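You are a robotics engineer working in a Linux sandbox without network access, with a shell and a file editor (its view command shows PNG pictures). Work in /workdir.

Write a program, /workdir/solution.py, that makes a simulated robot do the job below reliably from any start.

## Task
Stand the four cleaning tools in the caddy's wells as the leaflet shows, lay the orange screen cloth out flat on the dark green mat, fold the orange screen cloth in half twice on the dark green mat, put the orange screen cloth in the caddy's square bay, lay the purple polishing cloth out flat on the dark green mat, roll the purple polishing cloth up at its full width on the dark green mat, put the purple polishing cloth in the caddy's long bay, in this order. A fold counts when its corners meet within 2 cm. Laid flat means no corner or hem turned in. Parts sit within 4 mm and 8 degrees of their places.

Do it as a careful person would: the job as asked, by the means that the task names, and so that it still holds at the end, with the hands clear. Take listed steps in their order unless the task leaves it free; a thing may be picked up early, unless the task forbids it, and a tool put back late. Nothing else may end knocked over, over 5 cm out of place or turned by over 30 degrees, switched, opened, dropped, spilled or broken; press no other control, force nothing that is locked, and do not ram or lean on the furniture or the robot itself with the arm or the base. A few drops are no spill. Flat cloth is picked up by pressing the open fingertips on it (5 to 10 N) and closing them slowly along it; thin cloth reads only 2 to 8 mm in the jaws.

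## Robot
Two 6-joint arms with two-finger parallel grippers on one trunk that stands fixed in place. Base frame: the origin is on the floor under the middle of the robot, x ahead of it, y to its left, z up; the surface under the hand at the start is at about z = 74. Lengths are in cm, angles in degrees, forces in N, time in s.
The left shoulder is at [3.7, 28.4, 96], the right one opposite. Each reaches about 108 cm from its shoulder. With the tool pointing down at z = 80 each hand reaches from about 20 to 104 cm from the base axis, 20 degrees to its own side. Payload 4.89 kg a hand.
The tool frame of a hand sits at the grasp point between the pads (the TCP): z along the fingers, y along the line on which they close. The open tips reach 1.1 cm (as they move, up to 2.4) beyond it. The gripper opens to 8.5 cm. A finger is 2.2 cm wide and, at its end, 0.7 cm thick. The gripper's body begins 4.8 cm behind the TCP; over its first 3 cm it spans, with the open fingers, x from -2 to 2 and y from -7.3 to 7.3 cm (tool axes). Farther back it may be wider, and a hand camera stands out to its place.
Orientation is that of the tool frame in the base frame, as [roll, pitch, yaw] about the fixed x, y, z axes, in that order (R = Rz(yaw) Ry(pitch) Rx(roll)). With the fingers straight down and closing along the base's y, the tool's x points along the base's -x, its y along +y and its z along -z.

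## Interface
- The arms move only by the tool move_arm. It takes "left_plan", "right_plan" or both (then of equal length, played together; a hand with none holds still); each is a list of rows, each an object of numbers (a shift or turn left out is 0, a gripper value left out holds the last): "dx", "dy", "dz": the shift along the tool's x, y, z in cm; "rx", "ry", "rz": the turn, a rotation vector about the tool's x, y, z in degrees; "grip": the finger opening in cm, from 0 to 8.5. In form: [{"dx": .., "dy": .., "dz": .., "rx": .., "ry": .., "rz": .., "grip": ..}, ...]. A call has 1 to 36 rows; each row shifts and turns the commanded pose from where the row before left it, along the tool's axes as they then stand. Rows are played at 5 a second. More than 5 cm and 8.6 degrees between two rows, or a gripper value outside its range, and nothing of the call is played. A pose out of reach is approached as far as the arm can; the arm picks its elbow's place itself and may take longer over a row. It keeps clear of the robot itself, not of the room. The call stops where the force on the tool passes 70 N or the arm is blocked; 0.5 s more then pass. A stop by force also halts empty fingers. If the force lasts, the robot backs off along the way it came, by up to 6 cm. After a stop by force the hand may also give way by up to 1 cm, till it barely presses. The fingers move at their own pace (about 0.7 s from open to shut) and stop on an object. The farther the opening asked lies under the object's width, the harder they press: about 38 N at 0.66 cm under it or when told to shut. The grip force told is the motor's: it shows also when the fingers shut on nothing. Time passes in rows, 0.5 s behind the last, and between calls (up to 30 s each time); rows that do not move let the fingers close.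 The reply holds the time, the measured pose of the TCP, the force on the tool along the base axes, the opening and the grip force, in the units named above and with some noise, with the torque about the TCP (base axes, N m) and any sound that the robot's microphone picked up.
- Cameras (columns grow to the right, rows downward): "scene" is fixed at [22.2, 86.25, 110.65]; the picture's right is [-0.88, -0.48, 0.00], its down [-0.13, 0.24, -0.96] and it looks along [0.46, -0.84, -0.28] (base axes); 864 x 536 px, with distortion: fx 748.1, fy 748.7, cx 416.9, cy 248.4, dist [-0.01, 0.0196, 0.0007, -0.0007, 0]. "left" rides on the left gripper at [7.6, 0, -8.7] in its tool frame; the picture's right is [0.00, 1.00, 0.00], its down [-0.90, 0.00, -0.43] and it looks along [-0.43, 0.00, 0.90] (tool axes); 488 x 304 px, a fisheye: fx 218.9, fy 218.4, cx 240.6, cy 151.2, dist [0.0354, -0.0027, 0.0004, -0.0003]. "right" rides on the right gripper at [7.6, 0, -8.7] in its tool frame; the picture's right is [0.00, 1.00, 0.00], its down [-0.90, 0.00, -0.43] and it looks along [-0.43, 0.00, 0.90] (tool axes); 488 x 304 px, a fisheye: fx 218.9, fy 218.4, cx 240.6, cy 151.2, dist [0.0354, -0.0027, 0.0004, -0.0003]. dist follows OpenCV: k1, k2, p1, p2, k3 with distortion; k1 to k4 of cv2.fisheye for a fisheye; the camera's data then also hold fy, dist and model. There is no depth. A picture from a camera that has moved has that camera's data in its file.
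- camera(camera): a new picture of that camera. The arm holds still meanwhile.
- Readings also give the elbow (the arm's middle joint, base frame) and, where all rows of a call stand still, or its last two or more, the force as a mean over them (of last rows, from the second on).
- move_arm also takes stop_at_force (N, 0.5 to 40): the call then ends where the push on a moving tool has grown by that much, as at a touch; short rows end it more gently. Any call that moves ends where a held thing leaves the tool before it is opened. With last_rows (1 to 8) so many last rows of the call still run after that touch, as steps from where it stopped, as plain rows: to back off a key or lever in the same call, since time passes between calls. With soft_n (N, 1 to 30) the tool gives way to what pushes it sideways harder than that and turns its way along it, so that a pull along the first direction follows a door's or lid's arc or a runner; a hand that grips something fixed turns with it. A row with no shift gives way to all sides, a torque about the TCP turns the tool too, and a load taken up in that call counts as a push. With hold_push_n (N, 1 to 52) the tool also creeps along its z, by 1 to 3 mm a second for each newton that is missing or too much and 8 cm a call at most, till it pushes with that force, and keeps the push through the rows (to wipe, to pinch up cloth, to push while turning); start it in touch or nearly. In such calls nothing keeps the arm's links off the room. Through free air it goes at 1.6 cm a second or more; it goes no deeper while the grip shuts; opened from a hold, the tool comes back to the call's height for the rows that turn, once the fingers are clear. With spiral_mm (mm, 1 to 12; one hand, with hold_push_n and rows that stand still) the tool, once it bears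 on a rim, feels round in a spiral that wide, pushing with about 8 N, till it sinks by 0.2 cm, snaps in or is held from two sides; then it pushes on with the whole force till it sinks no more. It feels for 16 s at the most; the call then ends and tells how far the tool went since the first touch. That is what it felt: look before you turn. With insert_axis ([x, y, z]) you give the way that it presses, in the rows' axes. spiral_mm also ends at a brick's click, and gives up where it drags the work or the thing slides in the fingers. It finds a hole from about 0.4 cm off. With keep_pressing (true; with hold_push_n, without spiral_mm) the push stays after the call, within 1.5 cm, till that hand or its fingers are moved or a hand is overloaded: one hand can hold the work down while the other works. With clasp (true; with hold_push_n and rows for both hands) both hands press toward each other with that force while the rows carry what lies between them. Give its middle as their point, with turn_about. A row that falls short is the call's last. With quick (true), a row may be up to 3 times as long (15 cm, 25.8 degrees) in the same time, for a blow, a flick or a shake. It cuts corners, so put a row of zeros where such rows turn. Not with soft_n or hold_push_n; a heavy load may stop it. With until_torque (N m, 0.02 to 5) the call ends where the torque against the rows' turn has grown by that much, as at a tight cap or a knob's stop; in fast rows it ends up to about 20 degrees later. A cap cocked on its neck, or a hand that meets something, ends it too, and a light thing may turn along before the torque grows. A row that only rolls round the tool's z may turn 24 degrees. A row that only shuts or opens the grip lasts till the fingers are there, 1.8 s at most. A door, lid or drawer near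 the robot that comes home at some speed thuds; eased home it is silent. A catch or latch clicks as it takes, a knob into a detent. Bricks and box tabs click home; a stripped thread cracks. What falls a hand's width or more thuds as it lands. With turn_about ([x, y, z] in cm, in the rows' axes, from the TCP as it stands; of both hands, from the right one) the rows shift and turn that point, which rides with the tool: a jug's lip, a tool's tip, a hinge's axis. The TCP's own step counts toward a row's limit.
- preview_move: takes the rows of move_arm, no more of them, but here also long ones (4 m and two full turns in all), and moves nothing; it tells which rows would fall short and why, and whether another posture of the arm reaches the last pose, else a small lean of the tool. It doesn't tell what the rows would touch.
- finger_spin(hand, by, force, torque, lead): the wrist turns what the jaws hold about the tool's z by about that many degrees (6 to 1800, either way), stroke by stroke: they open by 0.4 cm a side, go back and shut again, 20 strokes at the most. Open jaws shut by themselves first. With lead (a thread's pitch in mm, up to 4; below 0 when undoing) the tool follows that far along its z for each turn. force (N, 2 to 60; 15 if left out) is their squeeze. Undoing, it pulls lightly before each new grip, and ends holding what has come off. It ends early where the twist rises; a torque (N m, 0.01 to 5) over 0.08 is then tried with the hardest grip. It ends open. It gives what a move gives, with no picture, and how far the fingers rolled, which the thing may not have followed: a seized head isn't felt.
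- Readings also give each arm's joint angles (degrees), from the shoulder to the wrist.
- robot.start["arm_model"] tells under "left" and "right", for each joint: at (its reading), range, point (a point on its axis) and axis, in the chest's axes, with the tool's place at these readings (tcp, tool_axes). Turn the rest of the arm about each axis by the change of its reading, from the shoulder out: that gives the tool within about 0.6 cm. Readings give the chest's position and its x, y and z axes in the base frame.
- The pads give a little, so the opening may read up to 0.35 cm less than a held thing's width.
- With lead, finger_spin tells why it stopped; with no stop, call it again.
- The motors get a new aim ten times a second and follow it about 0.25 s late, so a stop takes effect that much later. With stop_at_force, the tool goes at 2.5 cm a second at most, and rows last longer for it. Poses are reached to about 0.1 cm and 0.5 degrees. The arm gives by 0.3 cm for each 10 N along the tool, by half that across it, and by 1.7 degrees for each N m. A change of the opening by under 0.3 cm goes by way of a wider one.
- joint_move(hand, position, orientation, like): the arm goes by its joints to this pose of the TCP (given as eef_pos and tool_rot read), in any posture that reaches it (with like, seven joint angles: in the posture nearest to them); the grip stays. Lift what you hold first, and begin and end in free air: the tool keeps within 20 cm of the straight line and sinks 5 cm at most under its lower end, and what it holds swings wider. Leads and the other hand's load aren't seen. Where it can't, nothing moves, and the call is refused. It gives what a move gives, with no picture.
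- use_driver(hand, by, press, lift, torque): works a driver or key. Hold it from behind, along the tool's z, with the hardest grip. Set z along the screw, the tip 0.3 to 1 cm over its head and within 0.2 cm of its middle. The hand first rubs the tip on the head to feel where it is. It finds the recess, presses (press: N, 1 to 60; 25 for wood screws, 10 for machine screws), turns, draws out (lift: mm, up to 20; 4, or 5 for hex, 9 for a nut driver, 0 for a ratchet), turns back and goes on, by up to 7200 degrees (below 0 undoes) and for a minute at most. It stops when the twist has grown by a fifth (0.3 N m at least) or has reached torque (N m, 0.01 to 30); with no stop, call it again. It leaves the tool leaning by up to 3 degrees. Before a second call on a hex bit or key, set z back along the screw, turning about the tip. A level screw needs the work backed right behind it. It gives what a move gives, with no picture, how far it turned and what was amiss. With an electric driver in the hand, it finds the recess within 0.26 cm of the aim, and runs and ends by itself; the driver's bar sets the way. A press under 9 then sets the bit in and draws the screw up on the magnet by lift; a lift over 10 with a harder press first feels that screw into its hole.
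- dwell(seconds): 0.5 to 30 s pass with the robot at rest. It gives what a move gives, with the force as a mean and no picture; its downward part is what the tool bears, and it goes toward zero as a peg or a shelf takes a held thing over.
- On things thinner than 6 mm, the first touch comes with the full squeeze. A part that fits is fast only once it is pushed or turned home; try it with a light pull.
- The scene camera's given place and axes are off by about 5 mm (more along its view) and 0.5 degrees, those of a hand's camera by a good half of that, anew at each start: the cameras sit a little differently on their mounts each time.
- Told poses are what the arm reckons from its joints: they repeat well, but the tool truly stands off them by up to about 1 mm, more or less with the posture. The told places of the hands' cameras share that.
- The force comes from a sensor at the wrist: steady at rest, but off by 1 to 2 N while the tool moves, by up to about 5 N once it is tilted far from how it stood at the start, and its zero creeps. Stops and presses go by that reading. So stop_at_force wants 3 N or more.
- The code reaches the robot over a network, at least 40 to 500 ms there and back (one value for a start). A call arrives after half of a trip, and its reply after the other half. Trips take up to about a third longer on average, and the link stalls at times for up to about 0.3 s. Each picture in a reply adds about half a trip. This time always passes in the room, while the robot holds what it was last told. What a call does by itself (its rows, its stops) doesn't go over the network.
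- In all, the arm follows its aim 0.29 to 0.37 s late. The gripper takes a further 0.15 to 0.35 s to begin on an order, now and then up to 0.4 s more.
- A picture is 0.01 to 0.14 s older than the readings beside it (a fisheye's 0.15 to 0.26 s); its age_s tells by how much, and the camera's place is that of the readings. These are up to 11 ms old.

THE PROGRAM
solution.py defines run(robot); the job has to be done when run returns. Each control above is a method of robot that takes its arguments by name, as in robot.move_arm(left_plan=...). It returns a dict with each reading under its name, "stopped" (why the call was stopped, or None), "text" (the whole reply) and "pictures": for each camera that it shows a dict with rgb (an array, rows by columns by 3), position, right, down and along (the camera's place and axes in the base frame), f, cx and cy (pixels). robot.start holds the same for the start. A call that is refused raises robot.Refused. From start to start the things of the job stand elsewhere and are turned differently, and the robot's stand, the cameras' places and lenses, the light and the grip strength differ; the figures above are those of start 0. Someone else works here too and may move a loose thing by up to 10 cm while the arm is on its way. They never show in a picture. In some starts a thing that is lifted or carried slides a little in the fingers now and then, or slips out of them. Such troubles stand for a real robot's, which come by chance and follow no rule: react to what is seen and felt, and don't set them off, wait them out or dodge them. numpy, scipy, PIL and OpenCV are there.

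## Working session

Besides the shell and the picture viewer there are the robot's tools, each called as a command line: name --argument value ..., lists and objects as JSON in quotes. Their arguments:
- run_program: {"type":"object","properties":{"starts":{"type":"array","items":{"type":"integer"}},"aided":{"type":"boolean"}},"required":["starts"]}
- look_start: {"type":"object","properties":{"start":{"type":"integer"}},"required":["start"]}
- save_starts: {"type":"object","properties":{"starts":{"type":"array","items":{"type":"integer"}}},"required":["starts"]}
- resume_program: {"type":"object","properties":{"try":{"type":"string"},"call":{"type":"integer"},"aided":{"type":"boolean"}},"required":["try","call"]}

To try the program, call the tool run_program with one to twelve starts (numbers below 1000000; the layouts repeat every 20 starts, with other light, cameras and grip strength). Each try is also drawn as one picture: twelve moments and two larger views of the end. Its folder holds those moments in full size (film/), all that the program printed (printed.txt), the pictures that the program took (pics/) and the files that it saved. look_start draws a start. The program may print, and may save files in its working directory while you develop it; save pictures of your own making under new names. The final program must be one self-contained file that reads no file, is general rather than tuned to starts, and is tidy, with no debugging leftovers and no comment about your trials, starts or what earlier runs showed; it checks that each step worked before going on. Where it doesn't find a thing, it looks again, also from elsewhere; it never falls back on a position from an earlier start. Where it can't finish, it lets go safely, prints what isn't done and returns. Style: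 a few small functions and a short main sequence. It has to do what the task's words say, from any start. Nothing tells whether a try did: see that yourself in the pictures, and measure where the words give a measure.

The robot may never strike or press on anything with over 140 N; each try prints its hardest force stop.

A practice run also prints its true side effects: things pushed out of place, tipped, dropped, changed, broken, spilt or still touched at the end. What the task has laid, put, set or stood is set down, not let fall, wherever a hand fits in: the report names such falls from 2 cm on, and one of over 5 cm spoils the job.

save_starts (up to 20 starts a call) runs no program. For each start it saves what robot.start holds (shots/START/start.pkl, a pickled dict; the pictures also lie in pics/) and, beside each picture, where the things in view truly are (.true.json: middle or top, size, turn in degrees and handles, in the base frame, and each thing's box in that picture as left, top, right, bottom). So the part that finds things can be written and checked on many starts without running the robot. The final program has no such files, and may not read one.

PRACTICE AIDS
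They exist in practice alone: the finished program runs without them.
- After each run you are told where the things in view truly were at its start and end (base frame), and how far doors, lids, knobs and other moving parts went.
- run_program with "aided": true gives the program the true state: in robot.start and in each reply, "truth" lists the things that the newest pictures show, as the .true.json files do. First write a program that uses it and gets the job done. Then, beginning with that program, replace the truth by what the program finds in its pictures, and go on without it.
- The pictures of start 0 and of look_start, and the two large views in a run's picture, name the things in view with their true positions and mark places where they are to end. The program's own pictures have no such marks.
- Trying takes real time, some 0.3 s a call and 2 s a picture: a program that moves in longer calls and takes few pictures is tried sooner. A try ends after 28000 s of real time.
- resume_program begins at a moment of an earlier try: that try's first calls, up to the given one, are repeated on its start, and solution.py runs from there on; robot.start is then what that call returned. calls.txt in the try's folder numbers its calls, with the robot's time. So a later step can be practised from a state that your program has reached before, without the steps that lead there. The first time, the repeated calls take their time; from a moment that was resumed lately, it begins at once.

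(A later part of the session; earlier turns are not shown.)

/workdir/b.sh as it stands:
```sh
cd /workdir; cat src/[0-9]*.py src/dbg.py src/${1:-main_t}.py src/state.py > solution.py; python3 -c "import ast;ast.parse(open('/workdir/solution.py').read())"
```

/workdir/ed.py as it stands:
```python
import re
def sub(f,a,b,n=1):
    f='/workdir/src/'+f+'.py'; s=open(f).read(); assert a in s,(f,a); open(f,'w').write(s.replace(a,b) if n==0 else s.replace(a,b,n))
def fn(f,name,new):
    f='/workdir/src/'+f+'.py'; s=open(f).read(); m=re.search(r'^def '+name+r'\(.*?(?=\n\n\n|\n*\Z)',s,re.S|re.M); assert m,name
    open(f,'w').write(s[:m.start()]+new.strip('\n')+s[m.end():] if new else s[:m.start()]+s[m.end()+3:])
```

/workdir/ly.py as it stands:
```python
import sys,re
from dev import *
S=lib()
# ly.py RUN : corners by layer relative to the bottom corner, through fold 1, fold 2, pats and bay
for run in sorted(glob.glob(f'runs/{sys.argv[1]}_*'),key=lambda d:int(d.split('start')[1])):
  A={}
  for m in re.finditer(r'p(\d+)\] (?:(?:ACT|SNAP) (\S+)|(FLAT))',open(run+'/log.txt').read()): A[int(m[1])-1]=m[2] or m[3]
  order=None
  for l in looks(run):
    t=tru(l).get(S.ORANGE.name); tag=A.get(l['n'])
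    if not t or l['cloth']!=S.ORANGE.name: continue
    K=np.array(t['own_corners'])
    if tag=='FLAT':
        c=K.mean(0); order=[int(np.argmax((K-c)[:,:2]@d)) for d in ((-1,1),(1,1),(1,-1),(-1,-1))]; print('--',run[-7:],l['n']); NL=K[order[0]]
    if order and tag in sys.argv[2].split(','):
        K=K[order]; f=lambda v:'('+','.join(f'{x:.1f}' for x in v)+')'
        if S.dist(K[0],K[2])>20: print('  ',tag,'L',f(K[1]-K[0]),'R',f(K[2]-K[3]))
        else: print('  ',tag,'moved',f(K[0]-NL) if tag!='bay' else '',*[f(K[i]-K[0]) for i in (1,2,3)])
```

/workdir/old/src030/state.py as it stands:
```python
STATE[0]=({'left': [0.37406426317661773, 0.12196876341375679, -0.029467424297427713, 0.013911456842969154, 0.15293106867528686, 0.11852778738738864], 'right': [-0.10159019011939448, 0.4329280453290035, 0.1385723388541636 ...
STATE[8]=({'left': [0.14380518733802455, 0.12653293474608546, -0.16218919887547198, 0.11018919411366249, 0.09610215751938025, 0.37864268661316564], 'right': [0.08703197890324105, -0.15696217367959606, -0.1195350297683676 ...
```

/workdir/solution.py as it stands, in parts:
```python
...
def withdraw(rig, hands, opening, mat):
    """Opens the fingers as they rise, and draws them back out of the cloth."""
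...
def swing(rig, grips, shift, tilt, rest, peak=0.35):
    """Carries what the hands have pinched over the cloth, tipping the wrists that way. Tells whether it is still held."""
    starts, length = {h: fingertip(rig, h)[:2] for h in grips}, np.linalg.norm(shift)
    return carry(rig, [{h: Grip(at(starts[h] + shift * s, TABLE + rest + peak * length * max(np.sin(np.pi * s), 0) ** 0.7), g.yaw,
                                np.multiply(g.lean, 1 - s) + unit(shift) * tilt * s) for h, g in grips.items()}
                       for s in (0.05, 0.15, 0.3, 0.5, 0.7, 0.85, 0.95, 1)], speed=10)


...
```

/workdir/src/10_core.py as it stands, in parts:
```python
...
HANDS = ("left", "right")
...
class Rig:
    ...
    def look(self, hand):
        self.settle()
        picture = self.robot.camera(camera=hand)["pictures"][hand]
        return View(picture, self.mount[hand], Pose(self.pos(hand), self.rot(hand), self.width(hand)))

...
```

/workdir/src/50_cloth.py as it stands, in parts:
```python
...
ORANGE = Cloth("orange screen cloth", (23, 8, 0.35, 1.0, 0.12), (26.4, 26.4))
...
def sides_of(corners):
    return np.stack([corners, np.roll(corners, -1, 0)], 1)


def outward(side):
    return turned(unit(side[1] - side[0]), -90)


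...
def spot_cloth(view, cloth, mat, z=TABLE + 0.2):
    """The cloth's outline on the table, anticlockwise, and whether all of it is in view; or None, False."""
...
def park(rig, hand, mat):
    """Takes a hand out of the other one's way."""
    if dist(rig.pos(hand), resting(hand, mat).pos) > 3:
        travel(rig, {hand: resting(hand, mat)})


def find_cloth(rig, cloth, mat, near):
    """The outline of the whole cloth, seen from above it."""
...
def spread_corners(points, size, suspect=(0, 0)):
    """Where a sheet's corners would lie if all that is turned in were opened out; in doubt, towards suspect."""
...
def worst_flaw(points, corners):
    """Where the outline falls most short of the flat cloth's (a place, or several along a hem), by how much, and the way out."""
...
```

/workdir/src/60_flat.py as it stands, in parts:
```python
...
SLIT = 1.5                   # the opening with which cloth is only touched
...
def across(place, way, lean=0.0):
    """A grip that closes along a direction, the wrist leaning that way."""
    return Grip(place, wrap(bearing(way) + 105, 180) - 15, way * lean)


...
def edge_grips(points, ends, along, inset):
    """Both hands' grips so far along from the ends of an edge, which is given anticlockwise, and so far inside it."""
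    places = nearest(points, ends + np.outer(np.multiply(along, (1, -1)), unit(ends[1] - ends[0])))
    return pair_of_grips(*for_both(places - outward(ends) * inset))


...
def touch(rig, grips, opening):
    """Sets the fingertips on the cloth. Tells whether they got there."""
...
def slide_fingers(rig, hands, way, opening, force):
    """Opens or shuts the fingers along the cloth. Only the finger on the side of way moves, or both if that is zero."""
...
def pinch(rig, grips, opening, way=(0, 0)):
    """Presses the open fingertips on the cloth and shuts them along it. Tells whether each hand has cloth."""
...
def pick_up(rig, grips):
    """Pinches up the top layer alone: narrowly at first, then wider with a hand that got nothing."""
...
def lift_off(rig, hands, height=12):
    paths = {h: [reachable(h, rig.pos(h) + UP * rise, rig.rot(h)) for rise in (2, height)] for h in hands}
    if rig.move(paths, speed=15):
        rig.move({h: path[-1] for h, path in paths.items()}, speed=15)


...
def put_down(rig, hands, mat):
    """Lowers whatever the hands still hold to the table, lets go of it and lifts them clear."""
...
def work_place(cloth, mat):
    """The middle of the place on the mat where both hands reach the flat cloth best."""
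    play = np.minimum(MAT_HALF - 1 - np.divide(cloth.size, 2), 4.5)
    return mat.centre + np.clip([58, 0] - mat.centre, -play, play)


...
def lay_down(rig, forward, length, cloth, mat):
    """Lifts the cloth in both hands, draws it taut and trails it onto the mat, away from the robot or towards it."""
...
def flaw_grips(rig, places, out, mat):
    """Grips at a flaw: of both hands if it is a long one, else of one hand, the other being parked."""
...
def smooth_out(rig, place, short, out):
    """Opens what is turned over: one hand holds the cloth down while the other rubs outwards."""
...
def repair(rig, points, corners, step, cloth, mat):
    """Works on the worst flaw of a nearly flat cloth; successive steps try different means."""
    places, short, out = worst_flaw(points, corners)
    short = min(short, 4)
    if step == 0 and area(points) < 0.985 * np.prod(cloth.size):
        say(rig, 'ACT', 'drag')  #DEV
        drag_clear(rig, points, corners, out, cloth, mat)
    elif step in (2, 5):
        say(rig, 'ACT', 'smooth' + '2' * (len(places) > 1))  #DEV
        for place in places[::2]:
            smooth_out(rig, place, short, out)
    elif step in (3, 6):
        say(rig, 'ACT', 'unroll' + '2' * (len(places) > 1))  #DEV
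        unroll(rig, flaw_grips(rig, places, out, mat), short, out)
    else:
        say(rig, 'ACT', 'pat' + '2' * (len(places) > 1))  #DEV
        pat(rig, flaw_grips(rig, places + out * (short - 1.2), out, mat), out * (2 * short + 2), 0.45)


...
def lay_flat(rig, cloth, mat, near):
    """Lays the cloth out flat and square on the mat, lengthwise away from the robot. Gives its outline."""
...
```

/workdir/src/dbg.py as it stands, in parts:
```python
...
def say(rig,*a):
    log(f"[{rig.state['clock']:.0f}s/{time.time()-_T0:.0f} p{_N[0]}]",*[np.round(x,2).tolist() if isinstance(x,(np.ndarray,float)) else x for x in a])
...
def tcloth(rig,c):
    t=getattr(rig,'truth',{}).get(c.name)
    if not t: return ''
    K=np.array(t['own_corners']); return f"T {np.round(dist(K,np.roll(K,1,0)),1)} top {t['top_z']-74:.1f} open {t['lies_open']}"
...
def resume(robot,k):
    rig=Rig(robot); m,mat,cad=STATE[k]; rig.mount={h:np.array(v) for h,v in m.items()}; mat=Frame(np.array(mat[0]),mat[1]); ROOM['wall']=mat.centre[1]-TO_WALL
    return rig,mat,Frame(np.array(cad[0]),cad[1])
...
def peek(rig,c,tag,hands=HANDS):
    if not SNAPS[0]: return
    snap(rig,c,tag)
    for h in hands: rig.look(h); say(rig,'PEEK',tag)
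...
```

```bash
cd /workdir && python3 ly.py 035 set,folded | sed 's/0\././g' | tr '\n' ' ' | sed 's/-- /\n/g;s/  */ /g'
```

```text
_start1 66 folded L (.9,-.5,-.8) R (.3,-.4,.0) set moved (3.3,.4,.8) (.7,-.3,-1.0) (.4,-.6,.7) (.2,.0,.2) folded moved (3.3,.5,.2) (.6,-.4,-.4) (.1,.2,.6) (.0,.3,.2) 
_start1 87 folded L (4.4,1.2,.1) R (2.0,2.8,-.4) set moved (.9,.7,.0) (4.5,1.2,.0) (.2,-16.9,1.2) (.7,-.2,.8) folded moved (.8,.7,.0) (4.7,1.2,.0) (.2,-15.9,1.0) (1.0,.9,.6) 
_start1 101 folded L (-1.0,3.4,-1.0) R (-2.6,1.0,.2) set L (-1.0,3.4,-1.1) R (-2.5,.0,-.3) folded L (-1.0,3.4,-1.1) R (-2.5,.0,-.3) set L (-1.0,3.4,-1.1) R (-1.2,-.2,-1.8) folded L (-1.0,3.4,-1.1) R (-1.2,-.2,-1.8) set L (-1.0,3.4,-1.1) R (-1.4,.0,-1.8) folded L (-1.0,3.4,-1.1) R (-1.4,.0,-1.8) 
_start2 43 set L (.8,-.7,-1.1) R (-.1,.7,.2) folded L (-.6,-.7,.2) R (-3.4,1.0,-.1) set moved (-1.8,.6,-1.6) (-.6,-.5,.0) (.4,.5,2.3) (-.8,-17.5,.0) folded moved (-1.8,.6,-1.6) (-.5,-.2,.0) (2.4,4.8,1.1) (-.8,-12.9,.0) 
_start2 60 set L (2.0,-.3,1.9) R (-1.1,-.6,-.5) folded L (-1.1,.0,.7) R (-3.5,-.5,-.2) set moved (-1.2,-.1,-.1) (-.8,.3,.3) (-1.7,.0,1.6) (1.8,-.8,1.1) folded moved (-1.2,-.1,-.2) (-.9,.5,.2) (-1.9,.3,1.1) (1.6,.2,.6) 
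_start2 87 set L (1.9,.7,1.7) R (.0,1.6,.4) folded L (.7,.7,1.1) R (-.3,1.2,.3) set moved (.0,-.3,.0) (.4,1.0,.6) (1.1,.4,1.7) (1.3,.0,2.0) folded moved (.0,-.2,.0) (.4,.9,.4) (.8,.7,1.1) (1.2,1.6,1.5) 
_start3 64 folded L (.4,.0,-.5) R (.7,-1.3,-.2) set moved (3.3,-.2,-.1) (.4,.0,-.1) (.1,-.4,2.2) (.1,.2,.1) folded moved (3.3,-.1,.0) (.3,-.1,-.2) (-.4,2.4,-.2) (-.9,1.9,-.2) 
_start4 45 set L (1.8,-.1,1.7) R (.0,.2,1.3) folded L (.3,.0,1.0) R (-.8,.1,.4) set moved (-.6,.2,-.1) (.4,.1,.9) (1.6,-.2,1.0) (-3.6,-17.7,.2) folded moved (-.6,.2,-.1) (.2,.1,.3) (1.2,1.2,.2) (-5.3,-12.7,.2) 
_start4 67 set L (-2.0,-.8,1.7) R (2.7,1.6,2.2) folded L (-3.4,-.6,1.1) R (-2.0,1.0,1.3) set L (-3.4,-.6,1.1) R (-2.4,.4,.6) folded L (-3.4,-.6,1.1) R (-2.4,.4,.6) set moved (1.1,.6,-.9) (-3.6,-.4,.9) (-3.0,-.7,1.1) (-.8,-1.5,1.5) folded moved (1.6,1.7,-.9) (-3.8,.4,.1) (-3.0,.5,.1) (-1.2,-.4,.8) 
_start4 100 set L (.4,-.1,1.4) R (1.9,.1,1.9) folded L (-.5,-.1,.8) R (.1,.2,1.3) set moved (.0,.1,.0) (-.3,.2,.3) (.3,.5,.9) (.2,-.8,2.8) folded moved (.0,.1,.0) (-.3,.3,.3) (-.1,.5,.4) (-.3,.0,1.3) 
_start5 45 folded L (.5,.8,-.1) R (.2,-.4,-.1) set moved (2.9,-.4,.0) (.4,.7,.0) (1.0,.9,1.8) (.6,1.4,1.3) folded moved (3.0,-.2,.0) (.3,.5,.0) (.0,2.9,1.0) (.3,3.0,.8) 
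_start6 47 set L (-2.0,-1.7,.5) R (.1,-.5,.2) folded L (-2.8,-1.8,.1) R (-.3,-.4,.1) set L (-2.8,-1.9,.2) R (-.5,-1.0,-.1) folded L (-2.8,-1.9,.2) R (-.5,-1.0,-.1) set moved (.9,.3,.0) (-2.9,-1.5,.0) (-2.8,1.1,1.4) (-3.0,-1.5,.3) folded moved (.9,.3,.0) (-2.9,-1.5,.0) (-3.5,1.5,.8) (-3.6,-1.7,.2) 
_start6 73 set L (1.4,-.8,2.2) R (.7,.4,1.2) folded L (.2,-.2,1.5) R (-.1,.5,.5) set moved (-1.1,-.2,.0) (.0,.1,.7) (-.2,.0,1.9) (.2,-.7,2.3) folded moved (-1.1,-.1,.0) (-.1,.1,.3) (-.1,1.2,.6) (.1,1.3,.8) 
_start7 52 folded L (1.3,-1.4,-.9) R (.1,.9,-.9) set moved (2.9,-.5,.0) (1.1,.7,.0) (1.6,-2.2,2.1) (1.0,2.1,.0) folded moved (2.9,-.4,.0) (1.1,.6,.0) (.7,.1,2.0) (.3,2.3,.0) 
_start7 74 folded L (.1,2.2,-.9) R (-.1,.1,-1.1) set moved (3.3,.9,-.9) (.2,1.2,.0) (.8,-.1,1.0) (-.1,1.4,.1) folded moved (3.2,1.3,-1.0) (.3,.8,.1) (1.0,2.6,-.1) (-.4,1.5,-.1) 
_start8 42 set L (1.8,-.1,1.9) R (.8,.5,1.4) folded L (-.6,-.3,1.5) R (-1.3,.0,.7) set moved (-1.6,-.3,.0) (-.9,-.4,1.4) (-.8,-.2,1.8) (-1.8,-17.7,.0) folded moved (-1.6,-.3,.0) (-.6,-.2,1.6) (1.6,5.0,.2) (-1.9,-13.4,.0) 
_start8 71 set L (.6,.3,.9) R (-.1,.0,.2) folded L (-.4,-.1,.9) R (-.2,.3,.0) set moved (-1.2,.2,-.5) (-.4,-.1,.3) (-.4,.8,1.1) (-.1,.1,1.3) folded moved (-1.2,.2,-.7) (-.4,.0,.2) (-1.4,1.8,.3) (-2.0,1.1,.4) 
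_start9 84 folded L (.2,1.4,-.6) R (.3,-.1,-.6) set moved (3.5,.3,.2) (.0,.9,-.5) (.7,.1,1.6) (.6,1.4,1.0) folded moved (3.4,.6,.0) (.1,.6,-.3) (.7,2.9,.4) (.6,2.9,-.3) 
start10 44 set L (-.1,-.4,.6) R (1.4,-.2,2.0) folded L (-.4,-.3,.3) R (-.1,-.2,1.2) set moved (.3,.2,.0) (-.2,-.2,.3) (.0,-.1,.4) (1.6,-1.6,2.4) folded moved (.3,.2,.0) (-.3,-.2,.3) (-.6,.1,.4) (.7,.5,1.9) 
start11 43 folded L (.3,.3,-.1) R (.7,.7,-.1) set moved (3.1,-.3,.2) (.4,.4,-.2) (1.3,-.8,1.6) (-.1,.7,1.1) folded moved (3.1,-.3,.2) (.4,.4,-.2) (.9,1.1,.6) (-.1,1.0,.2) 
```

```bash
cd /workdir && cat mx.py lg.sh; sh lg.sh 036 17 280 400 | cut -c1-170; echo; sh lg.sh 036 18 900 960 | cut -c1-170; python3 mx.py 036 14 O 180 10 '.*'
```

```text
import sys,re
from dev import *
S=lib()
# mx.py run starts(comma) O|P w cols tagregex : looks with matching tags over several starts
c=S.ORANGE if sys.argv[3]=='O' else S.PURPLE; w=int(sys.argv[4]); n=int(sys.argv[5]); pat=re.compile(sys.argv[6])
ims=[];lab=[];H=int(os.environ.get('H',90))
for st in sys.argv[2].split(','):
  run=f'runs/{sys.argv[1]}_start{st}'
  A={}
  for m in re.finditer(r'p(\d+)\] (?:ACT |SNAP )?((?<=ACT )\S+|(?<=SNAP )\S+|FLAT|tail|next|taut|ends)',open(run+"/log.txt").read()): A[int(m[1])-(m[2]!="taut")]=m[2]
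  for l in looks(run):
    if l.get('cloth')!=c.name or not pat.fullmatch(A.get(l['n'],'-')): continue
    if l['hand']=='scene':
        p=load(l['file']); t=tru(l).get(c.name)
        if not t: continue
        u,v=proj(p,t['centre']).astype(int); u=min(max(u,H),864-H); v=min(max(v,H),536-H)
        im=cv2.resize(np.clip(p['rgb']*1.4,0,255).astype(np.uint8)[v-H:v+H,u-H:u+H],(600,600),interpolation=cv2.INTER_CUBIC)
    else:
        h=float(os.environ.get('HALF',17 if c is S.ORANGE else 22)); im=cloth_top(S,l,c,half=h,res=h/200,marks=False)
    ims.append(im); lab.append(f"{st}:{l['n']} {A.get(l['n'],'')}")
sheet(ims,n,w=w,labels=lab)
grep -v "TXT" runs/$1_start$2/log.txt | sed 's/\/[0-9]* p/ p/; s/, /,/g; s/; the commanded pose is now the measured one//' | awk -v a=$3 -v b=$4 '{ if (match($0,/^\[[0-9]+s/)) t=substr($0,2,RLENGTH-2)+0; if (t>=a && t<=b) print }' | cut -c1-170
[282s p38] taut 29.8 34.01 [(-2.6,0.23),(1.6,0.23)]
[300s p40] orange [18.2] 0.46 0 T [22.7 23.  24.5 24.8] top 2.2 open 0.46
[300s p40] ACT lay
[313s p40] pinched [0.67,0.61] [0.26,0.4]
[318s p40] taut 18.57 19.58 [(-1.8,0.61),(0.5,0.48)]
[341s p42] orange [18.3] 0.47 0 T [25.  23.6 24.9 25.5] top 3.1 open 0.45
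[341s p42] ACT lay
[355s p42] pinched [0.23,0.4] [0.27,0.4]
[361s p42] taut 19.17 19.51 [(-2.1,0.23),(1.3,0.36)]
[385s p44] orange [18.2] 0.47 0 T [24.2 22.2 23.2 24.5] top 2.6 open 0.46
[385s p44] ACT lay
[399s p44] pinched [0.27,0.32] [0.38,0.39]

[922s p79] orange [6.4] 0.75 0 T [25.2 16.1 26.2 17.4] top 2.6 open 0.73
[922s p79] ACT lay
   SHORT 928.5 [(array([66.50602675, 8.21486981,78.27676798]),array([66.61, 8.27,91.51])),(array([88.43640718, 4.40789206,78.39203455]),array([87.51, 3.15,92.08]))]
   SHORT 931.6 [(array([66.50602675, 8.21486981,78.27676798]),array([66.46, 8.19,91.47])),(array([88.43640718, 4.40789206,78.39203455]),array([88.09, 4.33,91.83]))]
   SHORT 934.4 [(array([66.50602675, 8.21486981,78.27676798]),array([66.47, 8.2 ,92.41])),(array([88.43640718, 4.40789206,78.39203455]),array([87.66, 4.1 ,92.84]))]
[947s p81] orange [6.4] 0.75 0 T [25.2 16.1 26.2 17.4] top 2.6 open 0.73
[947s p81] ACT lay
   SHORT 953.8 [(array([66.46552352, 8.21106701,78.27664793]),array([66.47, 8.2 ,91.49])),(array([88.39239585, 4.36683629,78.39209302]),array([87.63, 3.16,92.14]))]
   SHORT 956.8 [(array([66.46552352, 8.21106701,78.27664793]),array([66.5 , 8.22,91.49])),(array([88.39239585, 4.36683629,78.39209302]),array([87.87, 4.16,92.02]))]
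   SHORT 959.8 [(array([66.46552352, 8.21106701,78.27664793]),array([66.49, 8.23,91.48])),(array([88.39239585, 4.36683629,78.39209302]),array([87.75, 4.1 ,92.59]))]
```

View /workdir/v/a.png

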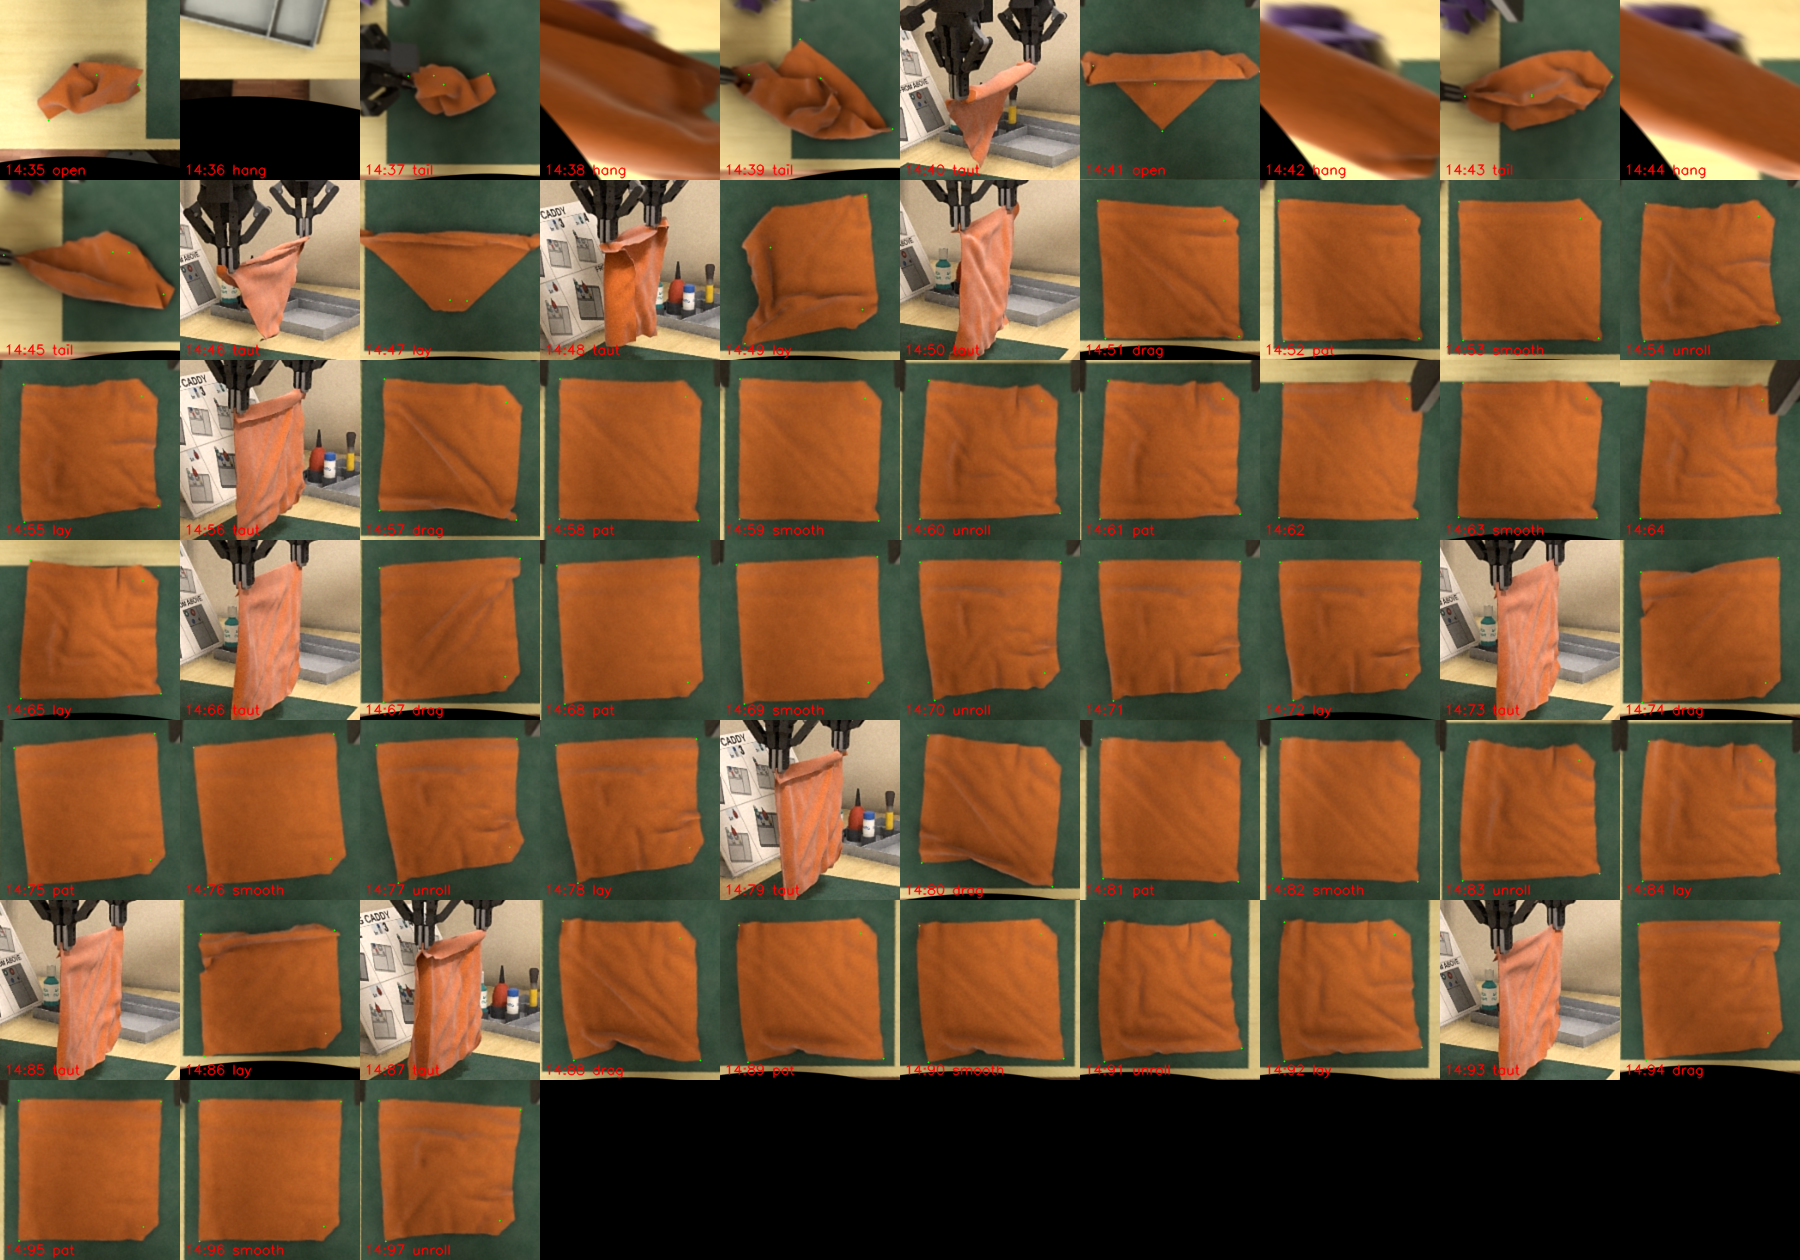

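```bash
cd /workdir
grep -h "TXT" runs/036_*/log.txt | sed 's/[-0-9.]\+/#/g' | cut -c1-220 | sort | uniq -c | sort -rn | head -12; grep -c SHORT runs/036_*/log.txt | tr '\n' ' '; grep -h "STOP" runs/036_*/log.txt | sed 's/[-0-9.]\+/#/g' | cut -c1-200 | sort | uniq -c | sort -rn | head; sh lg.sh 036 14 440 530; grep -n " 4[6-9][0-9]\.\| 50[0-9]\." runs/036_start14/calls.txt | cut -c1-70 | head -30
```

```text
     20    TXT # right hand out of reach, approached as far as the arm can: row # (row #: the arm would meet the other arm; short by # cm and # degrees)
     11    TXT # the right tool went since the first touch: [#, #, #]
      8    TXT # left hand out of reach, approached as far as the arm can: row # (row #: the arm would meet the other arm; short by # cm and # degrees)
      3    TXT # right hand out of reach, approached as far as the arm can: row # (row #: joint # at its end (# is at the shoulder); short by # cm and # degrees)
      2    TXT # left hand out of reach, approached as far as the arm can: row # (row #: joint # at its end (# is at the shoulder); short by # cm and # degrees)
runs/036_start0/log.txt:0 runs/036_start1/log.txt:0 runs/036_start11/log.txt:2 runs/036_start12/log.txt:0 runs/036_start13/log.txt:1 runs/036_start14/log.txt:1 runs/036_start15/log.txt:0 runs/036_start16/log.txt:1 runs/036_start17/log.txt:1 runs/036_start18/log.txt:17 runs/036_start19/log.txt:0 runs/036_start5/log.txt:1      15    STOP # stopped in row # (left hand): the held thing left the tool; the commanded pose is now the measured one
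     13    STOP # stopped in row # (right hand): the held thing left the tool; the commanded pose is now the measured one
      3    STOP # stopped in row # (right hand): it sank and bears again, or is held from two sides; the commanded pose is now the measured one
[448s p50] pinched [0.53,0.24] [0.31,0.26]
[453s p50] taut 19.1 20.38 [(-1.5,0.2),(1.3,0.24)]
[476s p52] orange [2.9] 0.94 0 T [22.1 25.3 26.1 24.2] top 1.6 open 0.92
[476s p52] ACT drag
[498s p53] orange [2.0] 0.98 0 T [22.6 25.7 26.6 24.4] top 1.6 open 0.95
[498s p53] ACT pat
[511s p54] orange [3.2] 0.99 0 T [23.  25.7 26.3 23.2] top 1.6 open 0.97
[511s p54] ACT smooth
[530s p55] orange [2.9] 0.87 0 T [20.5 25.5 26.1 21.4] top 2.1 open 0.85
[530s p55] ACT unroll
216:216 465.3 s move_arm
217:217 467.2 s move_arm
218:218 470.9 s move_arm
219:219 474.3 s move_arm
220:220 475.5 s dwell
221:221 475.7 s camera
222:222 481.6 s move_arm
223:223 483.5 s move_arm
224:224 485.7 s move_arm
225:225 487.6 s move_arm
226:226 491.6 s move_arm
227:227 497.0 s move_arm
228:228 498.2 s dwell
229:229 498.4 s camera
230:230 501.2 s move_arm
231:231 504.3 s move_arm
232:232 505.7 s move_arm
233:233 507.6 s move_arm
```

```bash
cd /workdir && HALF=20 python3 mx.py 036 15,17,11 O 150 12 'open|lay|tail|taut'
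```

```text
(no output)
```

View /workdir/v/a.png

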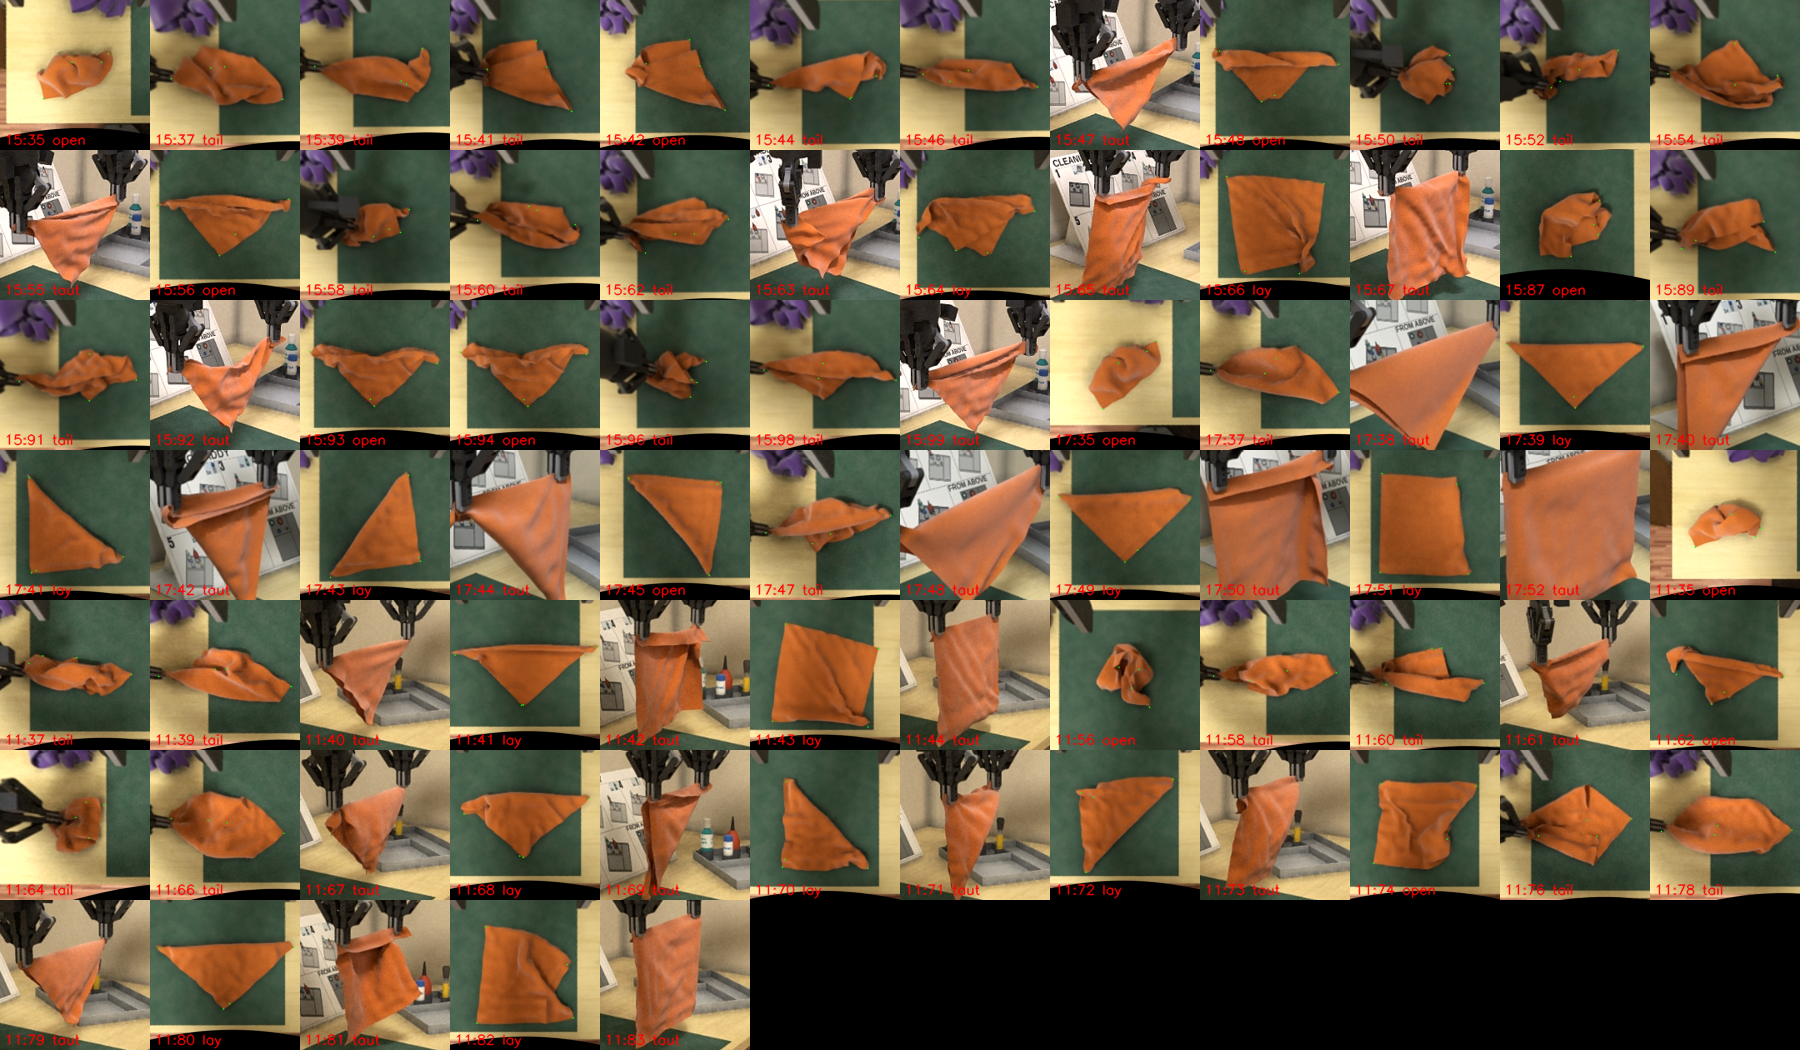

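```bash
cd /workdir && cat st.py src/main_r.py; cat > e37.py <<'EOF'
from ed import *
fn('60_flat','smooth_out','''
def stroke_open(rig, grips, out):
    """Opens what is turned over: one finger holds the cloth down while the other strokes outwards."""
    if touch(rig, grips, SLIT):
        slide_fingers(rig, grips, out, 7.5, 8)
    lift_off(rig, grips)


def turn_over(rig, points, corners, out, cloth, mat):
    """Lays the cloth on its other face, so that what was turned under comes on top."""
    side = min(sides_of(corners), key=lambda s: outward(s) @ out - 2 * abs(outward(s)[0]))
    grips = edge_grips(points, side, (3, 3), 8)
    if pick_up(rig, grips):
        lay_down(rig, -np.sign(outward(side)[0]), cloth.size[0] - 5, cloth, mat)
''')
sub('60_flat','''        say(rig, 'ACT', 'smooth' + '2' * (len(places) > 1))  #DEV
        for place in places[::2]:
            smooth_out(rig, place, short, out)
''','''        say(rig, 'ACT', 'stroke' + '2' * (len(places) > 1))  #DEV
        stroke_open(rig, flaw_grips(rig, places - out * max(short, 1.6), out, mat), out)
''')
EOF
python3 e37.py
```

```text
import pickle,sys,numpy as np
o=''
for a in sys.argv[1:]:
    m,mat,c=pickle.load(open(f'runs/{a}/state.pkl','rb'))
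    o+=f"STATE[{a.split('start')[1]}]="+repr(({h:v.tolist() for h,v in m.items()},(mat[0].tolist(),float(mat[1])),(c[0].tolist(),float(c[1]))))+'\n'
open('src/state.py','w').write(o)
def main(robot):
    rig,mat,caddy=resume(robot,11); FOLD_SLACK[0]=9; rig.cloth=ORANGE.name
    P=spot_cloth(rig.look('left'),ORANGE,mat)[0]
    VAR.update(hem=3.2,dig=2.5,short=0.5)
    P=fold_twice(rig,P,mat,1); B=box_of(P); out=unit(B[2]-B[3])
    pat(rig,'left',B[2]+unit(B[1]-B[2])*4.5-out*1.0,out); snap(rig,ORANGE,'pat')
    pat(rig,'left',B[2]+unit(B[1]-B[2])*1.1-out*1.0,out); snap(rig,ORANGE,'pat')
    P=find_cloth(rig,ORANGE,mat,middle_of(P)); say(rig,'ACT','patted',tfold(rig))
    park(rig,'left',mat)
    say(rig,'STOWED',stow_packet(rig,P,caddy,mat),tfold(rig))
```

```bash
cd /workdir && python3 st.py 036_start0 035_start8 036_start11 036_start14 036_start18 036_start19 036_start13 && cat > src/main_r.py <<'EOF'
PATIENCE=690
def main(robot):
    rig,mat,rig.caddy=resume(robot,14); rig.cloth=ORANGE.name
    P=spot_cloth(rig.look('left'),ORANGE,mat)[0]; C=spread_corners(P,ORANGE.size); places,short,out=worst_flaw(P,C)
    say(rig,'ACT','flip',places,float(short),out)
    turn_over(rig,P,C,out,ORANGE,mat); put_down(rig,HANDS,mat)
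    lay_flat(rig,ORANGE,mat,mat.centre); say(rig,'FLAT')
EOF
sh b.sh main_r
```

```text
(no output)
```

resume_program --try "036_start14" --call 229 --aided true

```text
start 14: the program ran to its end; ended at 708 s after 71 calls; force stops 0; side effects: none; picture: runs/037_start14/film.png
truly, at the start (base frame, cm): cleaning caddy middle [67.0, -48.9, 75.7], turned -104.0 degrees; swab tube middle [68.1, -14.6, 78.2], turned 92.0 degrees; screen cleaner bottle middle [67.0, -21.9, 80.2], turned -141.0 degrees; keyboard brush middle [62.9, -28.6, 80.0], turned -86.0 degrees; air blower middle [76.1, -8.4, 80.3], turned 62.0 degrees; orange screen cloth middle [55.5, 25.9, 76.1], its own corners [[57.5, 25.9, 74.1], [54.5, 17.5, 74.1], [55.7, 18.1, 74.3], [48.9, 35.0, 74.1]], 19% lying open; dark green mat top [64.8, -3.0, 74.0], turned -90.0 degrees; caddy's square bay top [61.8, -43.3, 74.4], turned -104.0 degrees; purple polishing cloth middle [83.0, 26.4, 75.9], its own corners [[76.5, 25.1, 74.1], [76.6, 17.5, 76.4], [88.2, 18.6, 74.3], [93.1, 37.1, 74.1]], 32% lying open; caddy's long bay top [64.9, -57.4, 74.4], turned -104.0 degrees; leaflet middle [98.4, -33.0, 87.3], turned -94.0 degrees
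truly, at the end (base frame, cm): cleaning caddy middle [67.0, -48.9, 75.7], turned -104.0 degrees; swab tube middle [73.7, -44.1, 78.6], turned 52.0 degrees; screen cleaner bottle middle [81.4, -42.0, 80.6], turned -152.0 degrees; keyboard brush middle [71.7, -52.2, 80.4], turned -86.0 degrees; air blower middle [78.9, -49.7, 80.7], turned 72.0 degrees; orange screen cloth middle [59.6, -6.2, 74.3], its own corners [[46.5, 6.9, 74.1], [47.3, -19.1, 74.9], [71.4, -19.9, 74.3], [71.7, 6.0, 75.6]], 93% lying open; dark green mat top [64.8, -3.0, 74.0], turned -90.0 degrees; caddy's square bay top [61.8, -43.3, 74.4], turned -104.0 degrees; purple polishing cloth middle [83.0, 26.4, 75.9], its own corners [[76.5, 25.1, 74.1], [76.6, 17.5, 76.4], [88.2, 18.6, 74.3], [93.1, 37.1, 74.1]], 32% lying open; caddy's long bay top [64.9, -57.4, 74.4], turned -104.0 degrees; leaflet middle [98.4, -33.0, 87.3], turned -94.0 degrees
```

```bash
cd /workdir; sh lg.sh 037 14 0 9999 | head -50; python3 mx.py 037 14 O 250 6 '.*'
```

```text
[500s p1] ACT flip [[71.6,-9.94]] 1.99 [0.72,-0.7]
[511s p1] pinched [0.2,0.2] [0.15,0.07]
[516s p1] taut 20.29 20.82 [(-1.4,0.2),(1.4,0.2)]
[533s p3] orange [10.2] 0.61 0 T [ 6.5 23.1  8.9 24.5] top 2.6 open 0.59
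[533s p3] ACT lay
[545s p3] pinched [0.35,0.24] [0.25,0.17]
[549s p3] taut 23.72 25.17 [(-2.3,0.33),(1.7,0.24)]
[572s p5] orange [9.7] 0.67 0 T [12.  24.5 10.8 24.5] top 3.0 open 0.66
[572s p5] ACT lay
[584s p5] pinched [0.2,0.2] [0.4,0.42]
[590s p5] taut 23.21 24.86 [(-1.1,0.2),(1.2,0.2)]
[612s p7] orange [7.0] 0.78 0 T [12.  24.2 17.4 24.7] top 2.3 open 0.75
[612s p7] ACT lay
[625s p7] pinched [0.79,0.24] [0.42,0.25]
[632s p7] taut 16.81 18.89 [(-1.5,0.33),(1.4,0.24)]
[654s p9] orange [5.2] 0.81 0 T [14.2 23.  17.3 24.5] top 2.3 open 0.78
[654s p9] ACT lay
[667s p9] pinched [0.2,0.24] [0.33,0.2]
[673s p9] taut 21.44 21.45 [(-2.6,0.2),(2.1,0.24)]
[695s p11] orange [2.8] 0.89 0 T [24.  25.5 23.  25.1] top 1.6 open 0.87
[695s p11] ACT drag
CRASH Traceback (most recent call last):
  File "solution.py",line 1707,in run
    try: main(robot)
         ~~~~^^^^^^^
  File "solution.py",line 1741,in main
    lay_flat(rig,ORANGE,mat,mat.centre); say(rig,'FLAT')
    ~~~~~~~~^^^^^^^^^^^^^^^^^^^^^^^^^^^
  File "solution.py",line 1383,in lay_flat
    raise Failed(f"the {cloth.name} would not lie flat")
<run_path>.Failed: the orange screen cloth would not lie flat
```

View /workdir/v/a.png

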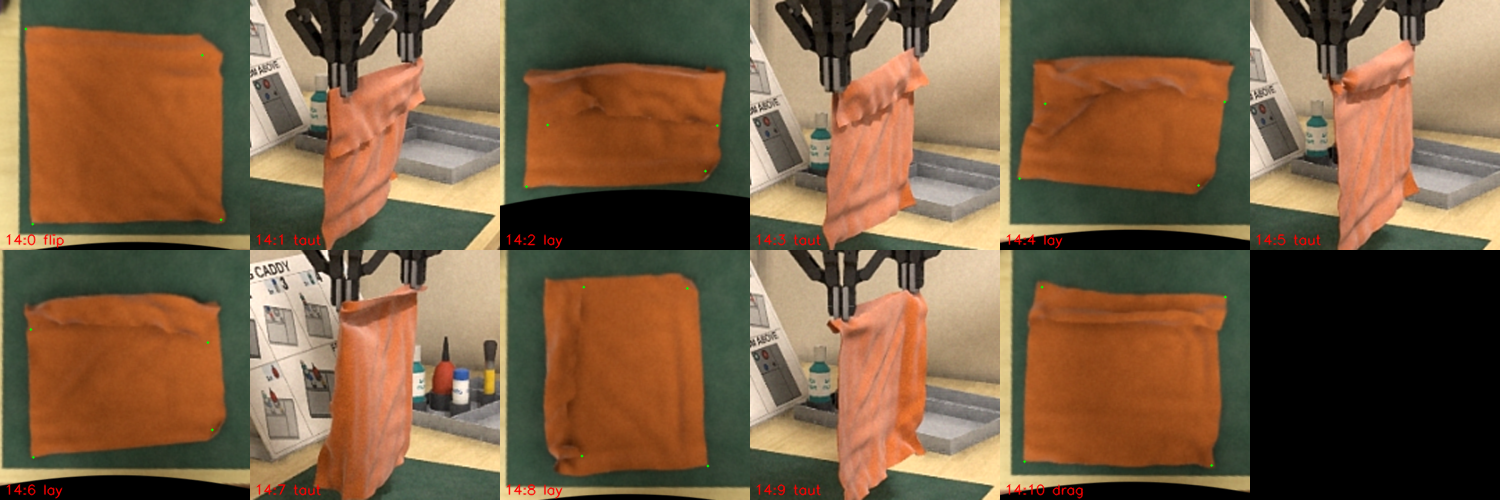

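```bash
cd /workdir && cat > src/main_r.py <<'EOF'
PATIENCE=690
def see(rig,mat,tag):
    P=find_cloth(rig,ORANGE,mat,work_place(ORANGE,mat)); C=spread_corners(P,ORANGE.size); w=worst_flaw(P,C)
    say(rig,'ACT',tag,w[0],float(w[1]),w[2],tcloth(rig,ORANGE)); return P,C,w
def main(robot):
    rig,mat,rig.caddy=resume(robot,14); rig.cloth=ORANGE.name
    P,C,(places,short,out)=see(rig,mat,'s'); short=2.8
    inner=short+0.7; park(rig,'right',mat)
    g={'left':across(places[0]-out*(inner-1.2)/2,out,4)}
    pinch(rig,g,inner+1.2,out); peek(rig,ORANGE,'scoop',['left'])
    swing(rig,g,-out*1.0,-40,0.8); withdraw(rig,['left'],2,mat); peek(rig,ORANGE,'over',['left'])
    P,C,(places,short,out)=see(rig,mat,'z')
    stroke_open(rig,flaw_grips(rig,places-out*3,out,mat),out)
    see(rig,mat,'end')
EOF
sh b.sh main_r
```

```text
(no output)
```

resume_program --try "036_start14" --call 229 --aided true

```text
start 14: the program ran to its end; ended at 543 s after 25 calls; force stops 0; side effects: none; picture: runs/038_start14/film.png
truly, at the start (base frame, cm): cleaning caddy middle [67.0, -48.9, 75.7], turned -104.0 degrees; swab tube middle [68.1, -14.6, 78.2], turned 92.0 degrees; screen cleaner bottle middle [67.0, -21.9, 80.2], turned -141.0 degrees; keyboard brush middle [62.9, -28.6, 80.0], turned -86.0 degrees; air blower middle [76.1, -8.4, 80.3], turned 62.0 degrees; orange screen cloth middle [55.5, 25.9, 76.1], its own corners [[57.5, 25.9, 74.1], [54.5, 17.5, 74.1], [55.7, 18.1, 74.3], [48.9, 35.0, 74.1]], 19% lying open; dark green mat top [64.8, -3.0, 74.0], turned -90.0 degrees; caddy's square bay top [61.8, -43.3, 74.4], turned -104.0 degrees; purple polishing cloth middle [83.0, 26.4, 75.9], its own corners [[76.5, 25.1, 74.1], [76.6, 17.5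, 76.4], [88.2, 18.6, 74.3], [93.1, 37.1, 74.1]], 32% lying open; caddy's long bay top [64.9, -57.4, 74.4], turned -104.0 degrees; leaflet middle [98.4, -33.0, 87.3], turned -94.0 degrees
truly, at the end (base frame, cm): cleaning caddy middle [67.0, -48.9, 75.7], turned -104.0 degrees; swab tube middle [73.7, -44.1, 78.6], turned 52.0 degrees; screen cleaner bottle middle [81.4, -42.0, 80.6], turned -152.0 degrees; keyboard brush middle [71.7, -52.2, 80.4], turned -86.0 degrees; air blower middle [78.9, -49.7, 80.7], turned 72.0 degrees; orange screen cloth middle [60.2, 2.1, 74.3], its own corners [[47.6, -11.1, 75.6], [47.0, 14.5, 74.1], [73.6, 15.5, 74.1], [69.8, -7.9, 74.2]], 94% lying open; dark green mat top [64.8, -3.0, 74.0], turned -90.0 degrees; caddy's square bay top [61.8, -43.3, 74.4], turned -104.0 degrees; purple polishing cloth middle [83.0, 26.4, 75.9], its own corners [[76.5, 25.1, 74.1], [76.6, 17.5, 76.4], [88.2, 18.6, 74.3], [93.1, 37.1, 74.1]], 32% lying open; caddy's long bay top [64.9, -57.4, 74.4], turned -104.0 degrees
```

```bash
cd /workdir; sh lg.sh 038 14 0 9999 | head -50; HALF=17 python3 al.py 038 300 6 '.*'
```

```text
[501s p1] ACT s [[71.56,-9.95]] 2.01 [0.72,-0.7] T [22.6 25.7 26.6 24.4] top 1.6 open 0.95
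[512s p1] pinched [0.24] [0.1]
[513s p2] SNAP scoop [[47.6,-11.1,75.6],[47.0,14.5,74.1],[73.6,15.5,74.1],[69.3,-7.6,74.1]] 76.0 [0.24,8.47]
[513s p3] PEEK scoop
[522s p4] SNAP over [[47.6,-11.1,75.6],[47.0,14.5,74.1],[73.6,15.5,74.1],[69.6,-7.9,74.1]] 75.6 [2.05,8.47]
[522s p5] PEEK over
[526s p6] ACT z [[71.04,-9.05]] 2.91 [0.72,-0.7] T [22.3 25.7 26.6 23.7] top 1.6 open 0.93
[543s p7] ACT end [[71.48,-9.21]] 2.45 [0.72,-0.7] T [22.5 25.7 26.6 23.7] top 1.6 open 0.94
```

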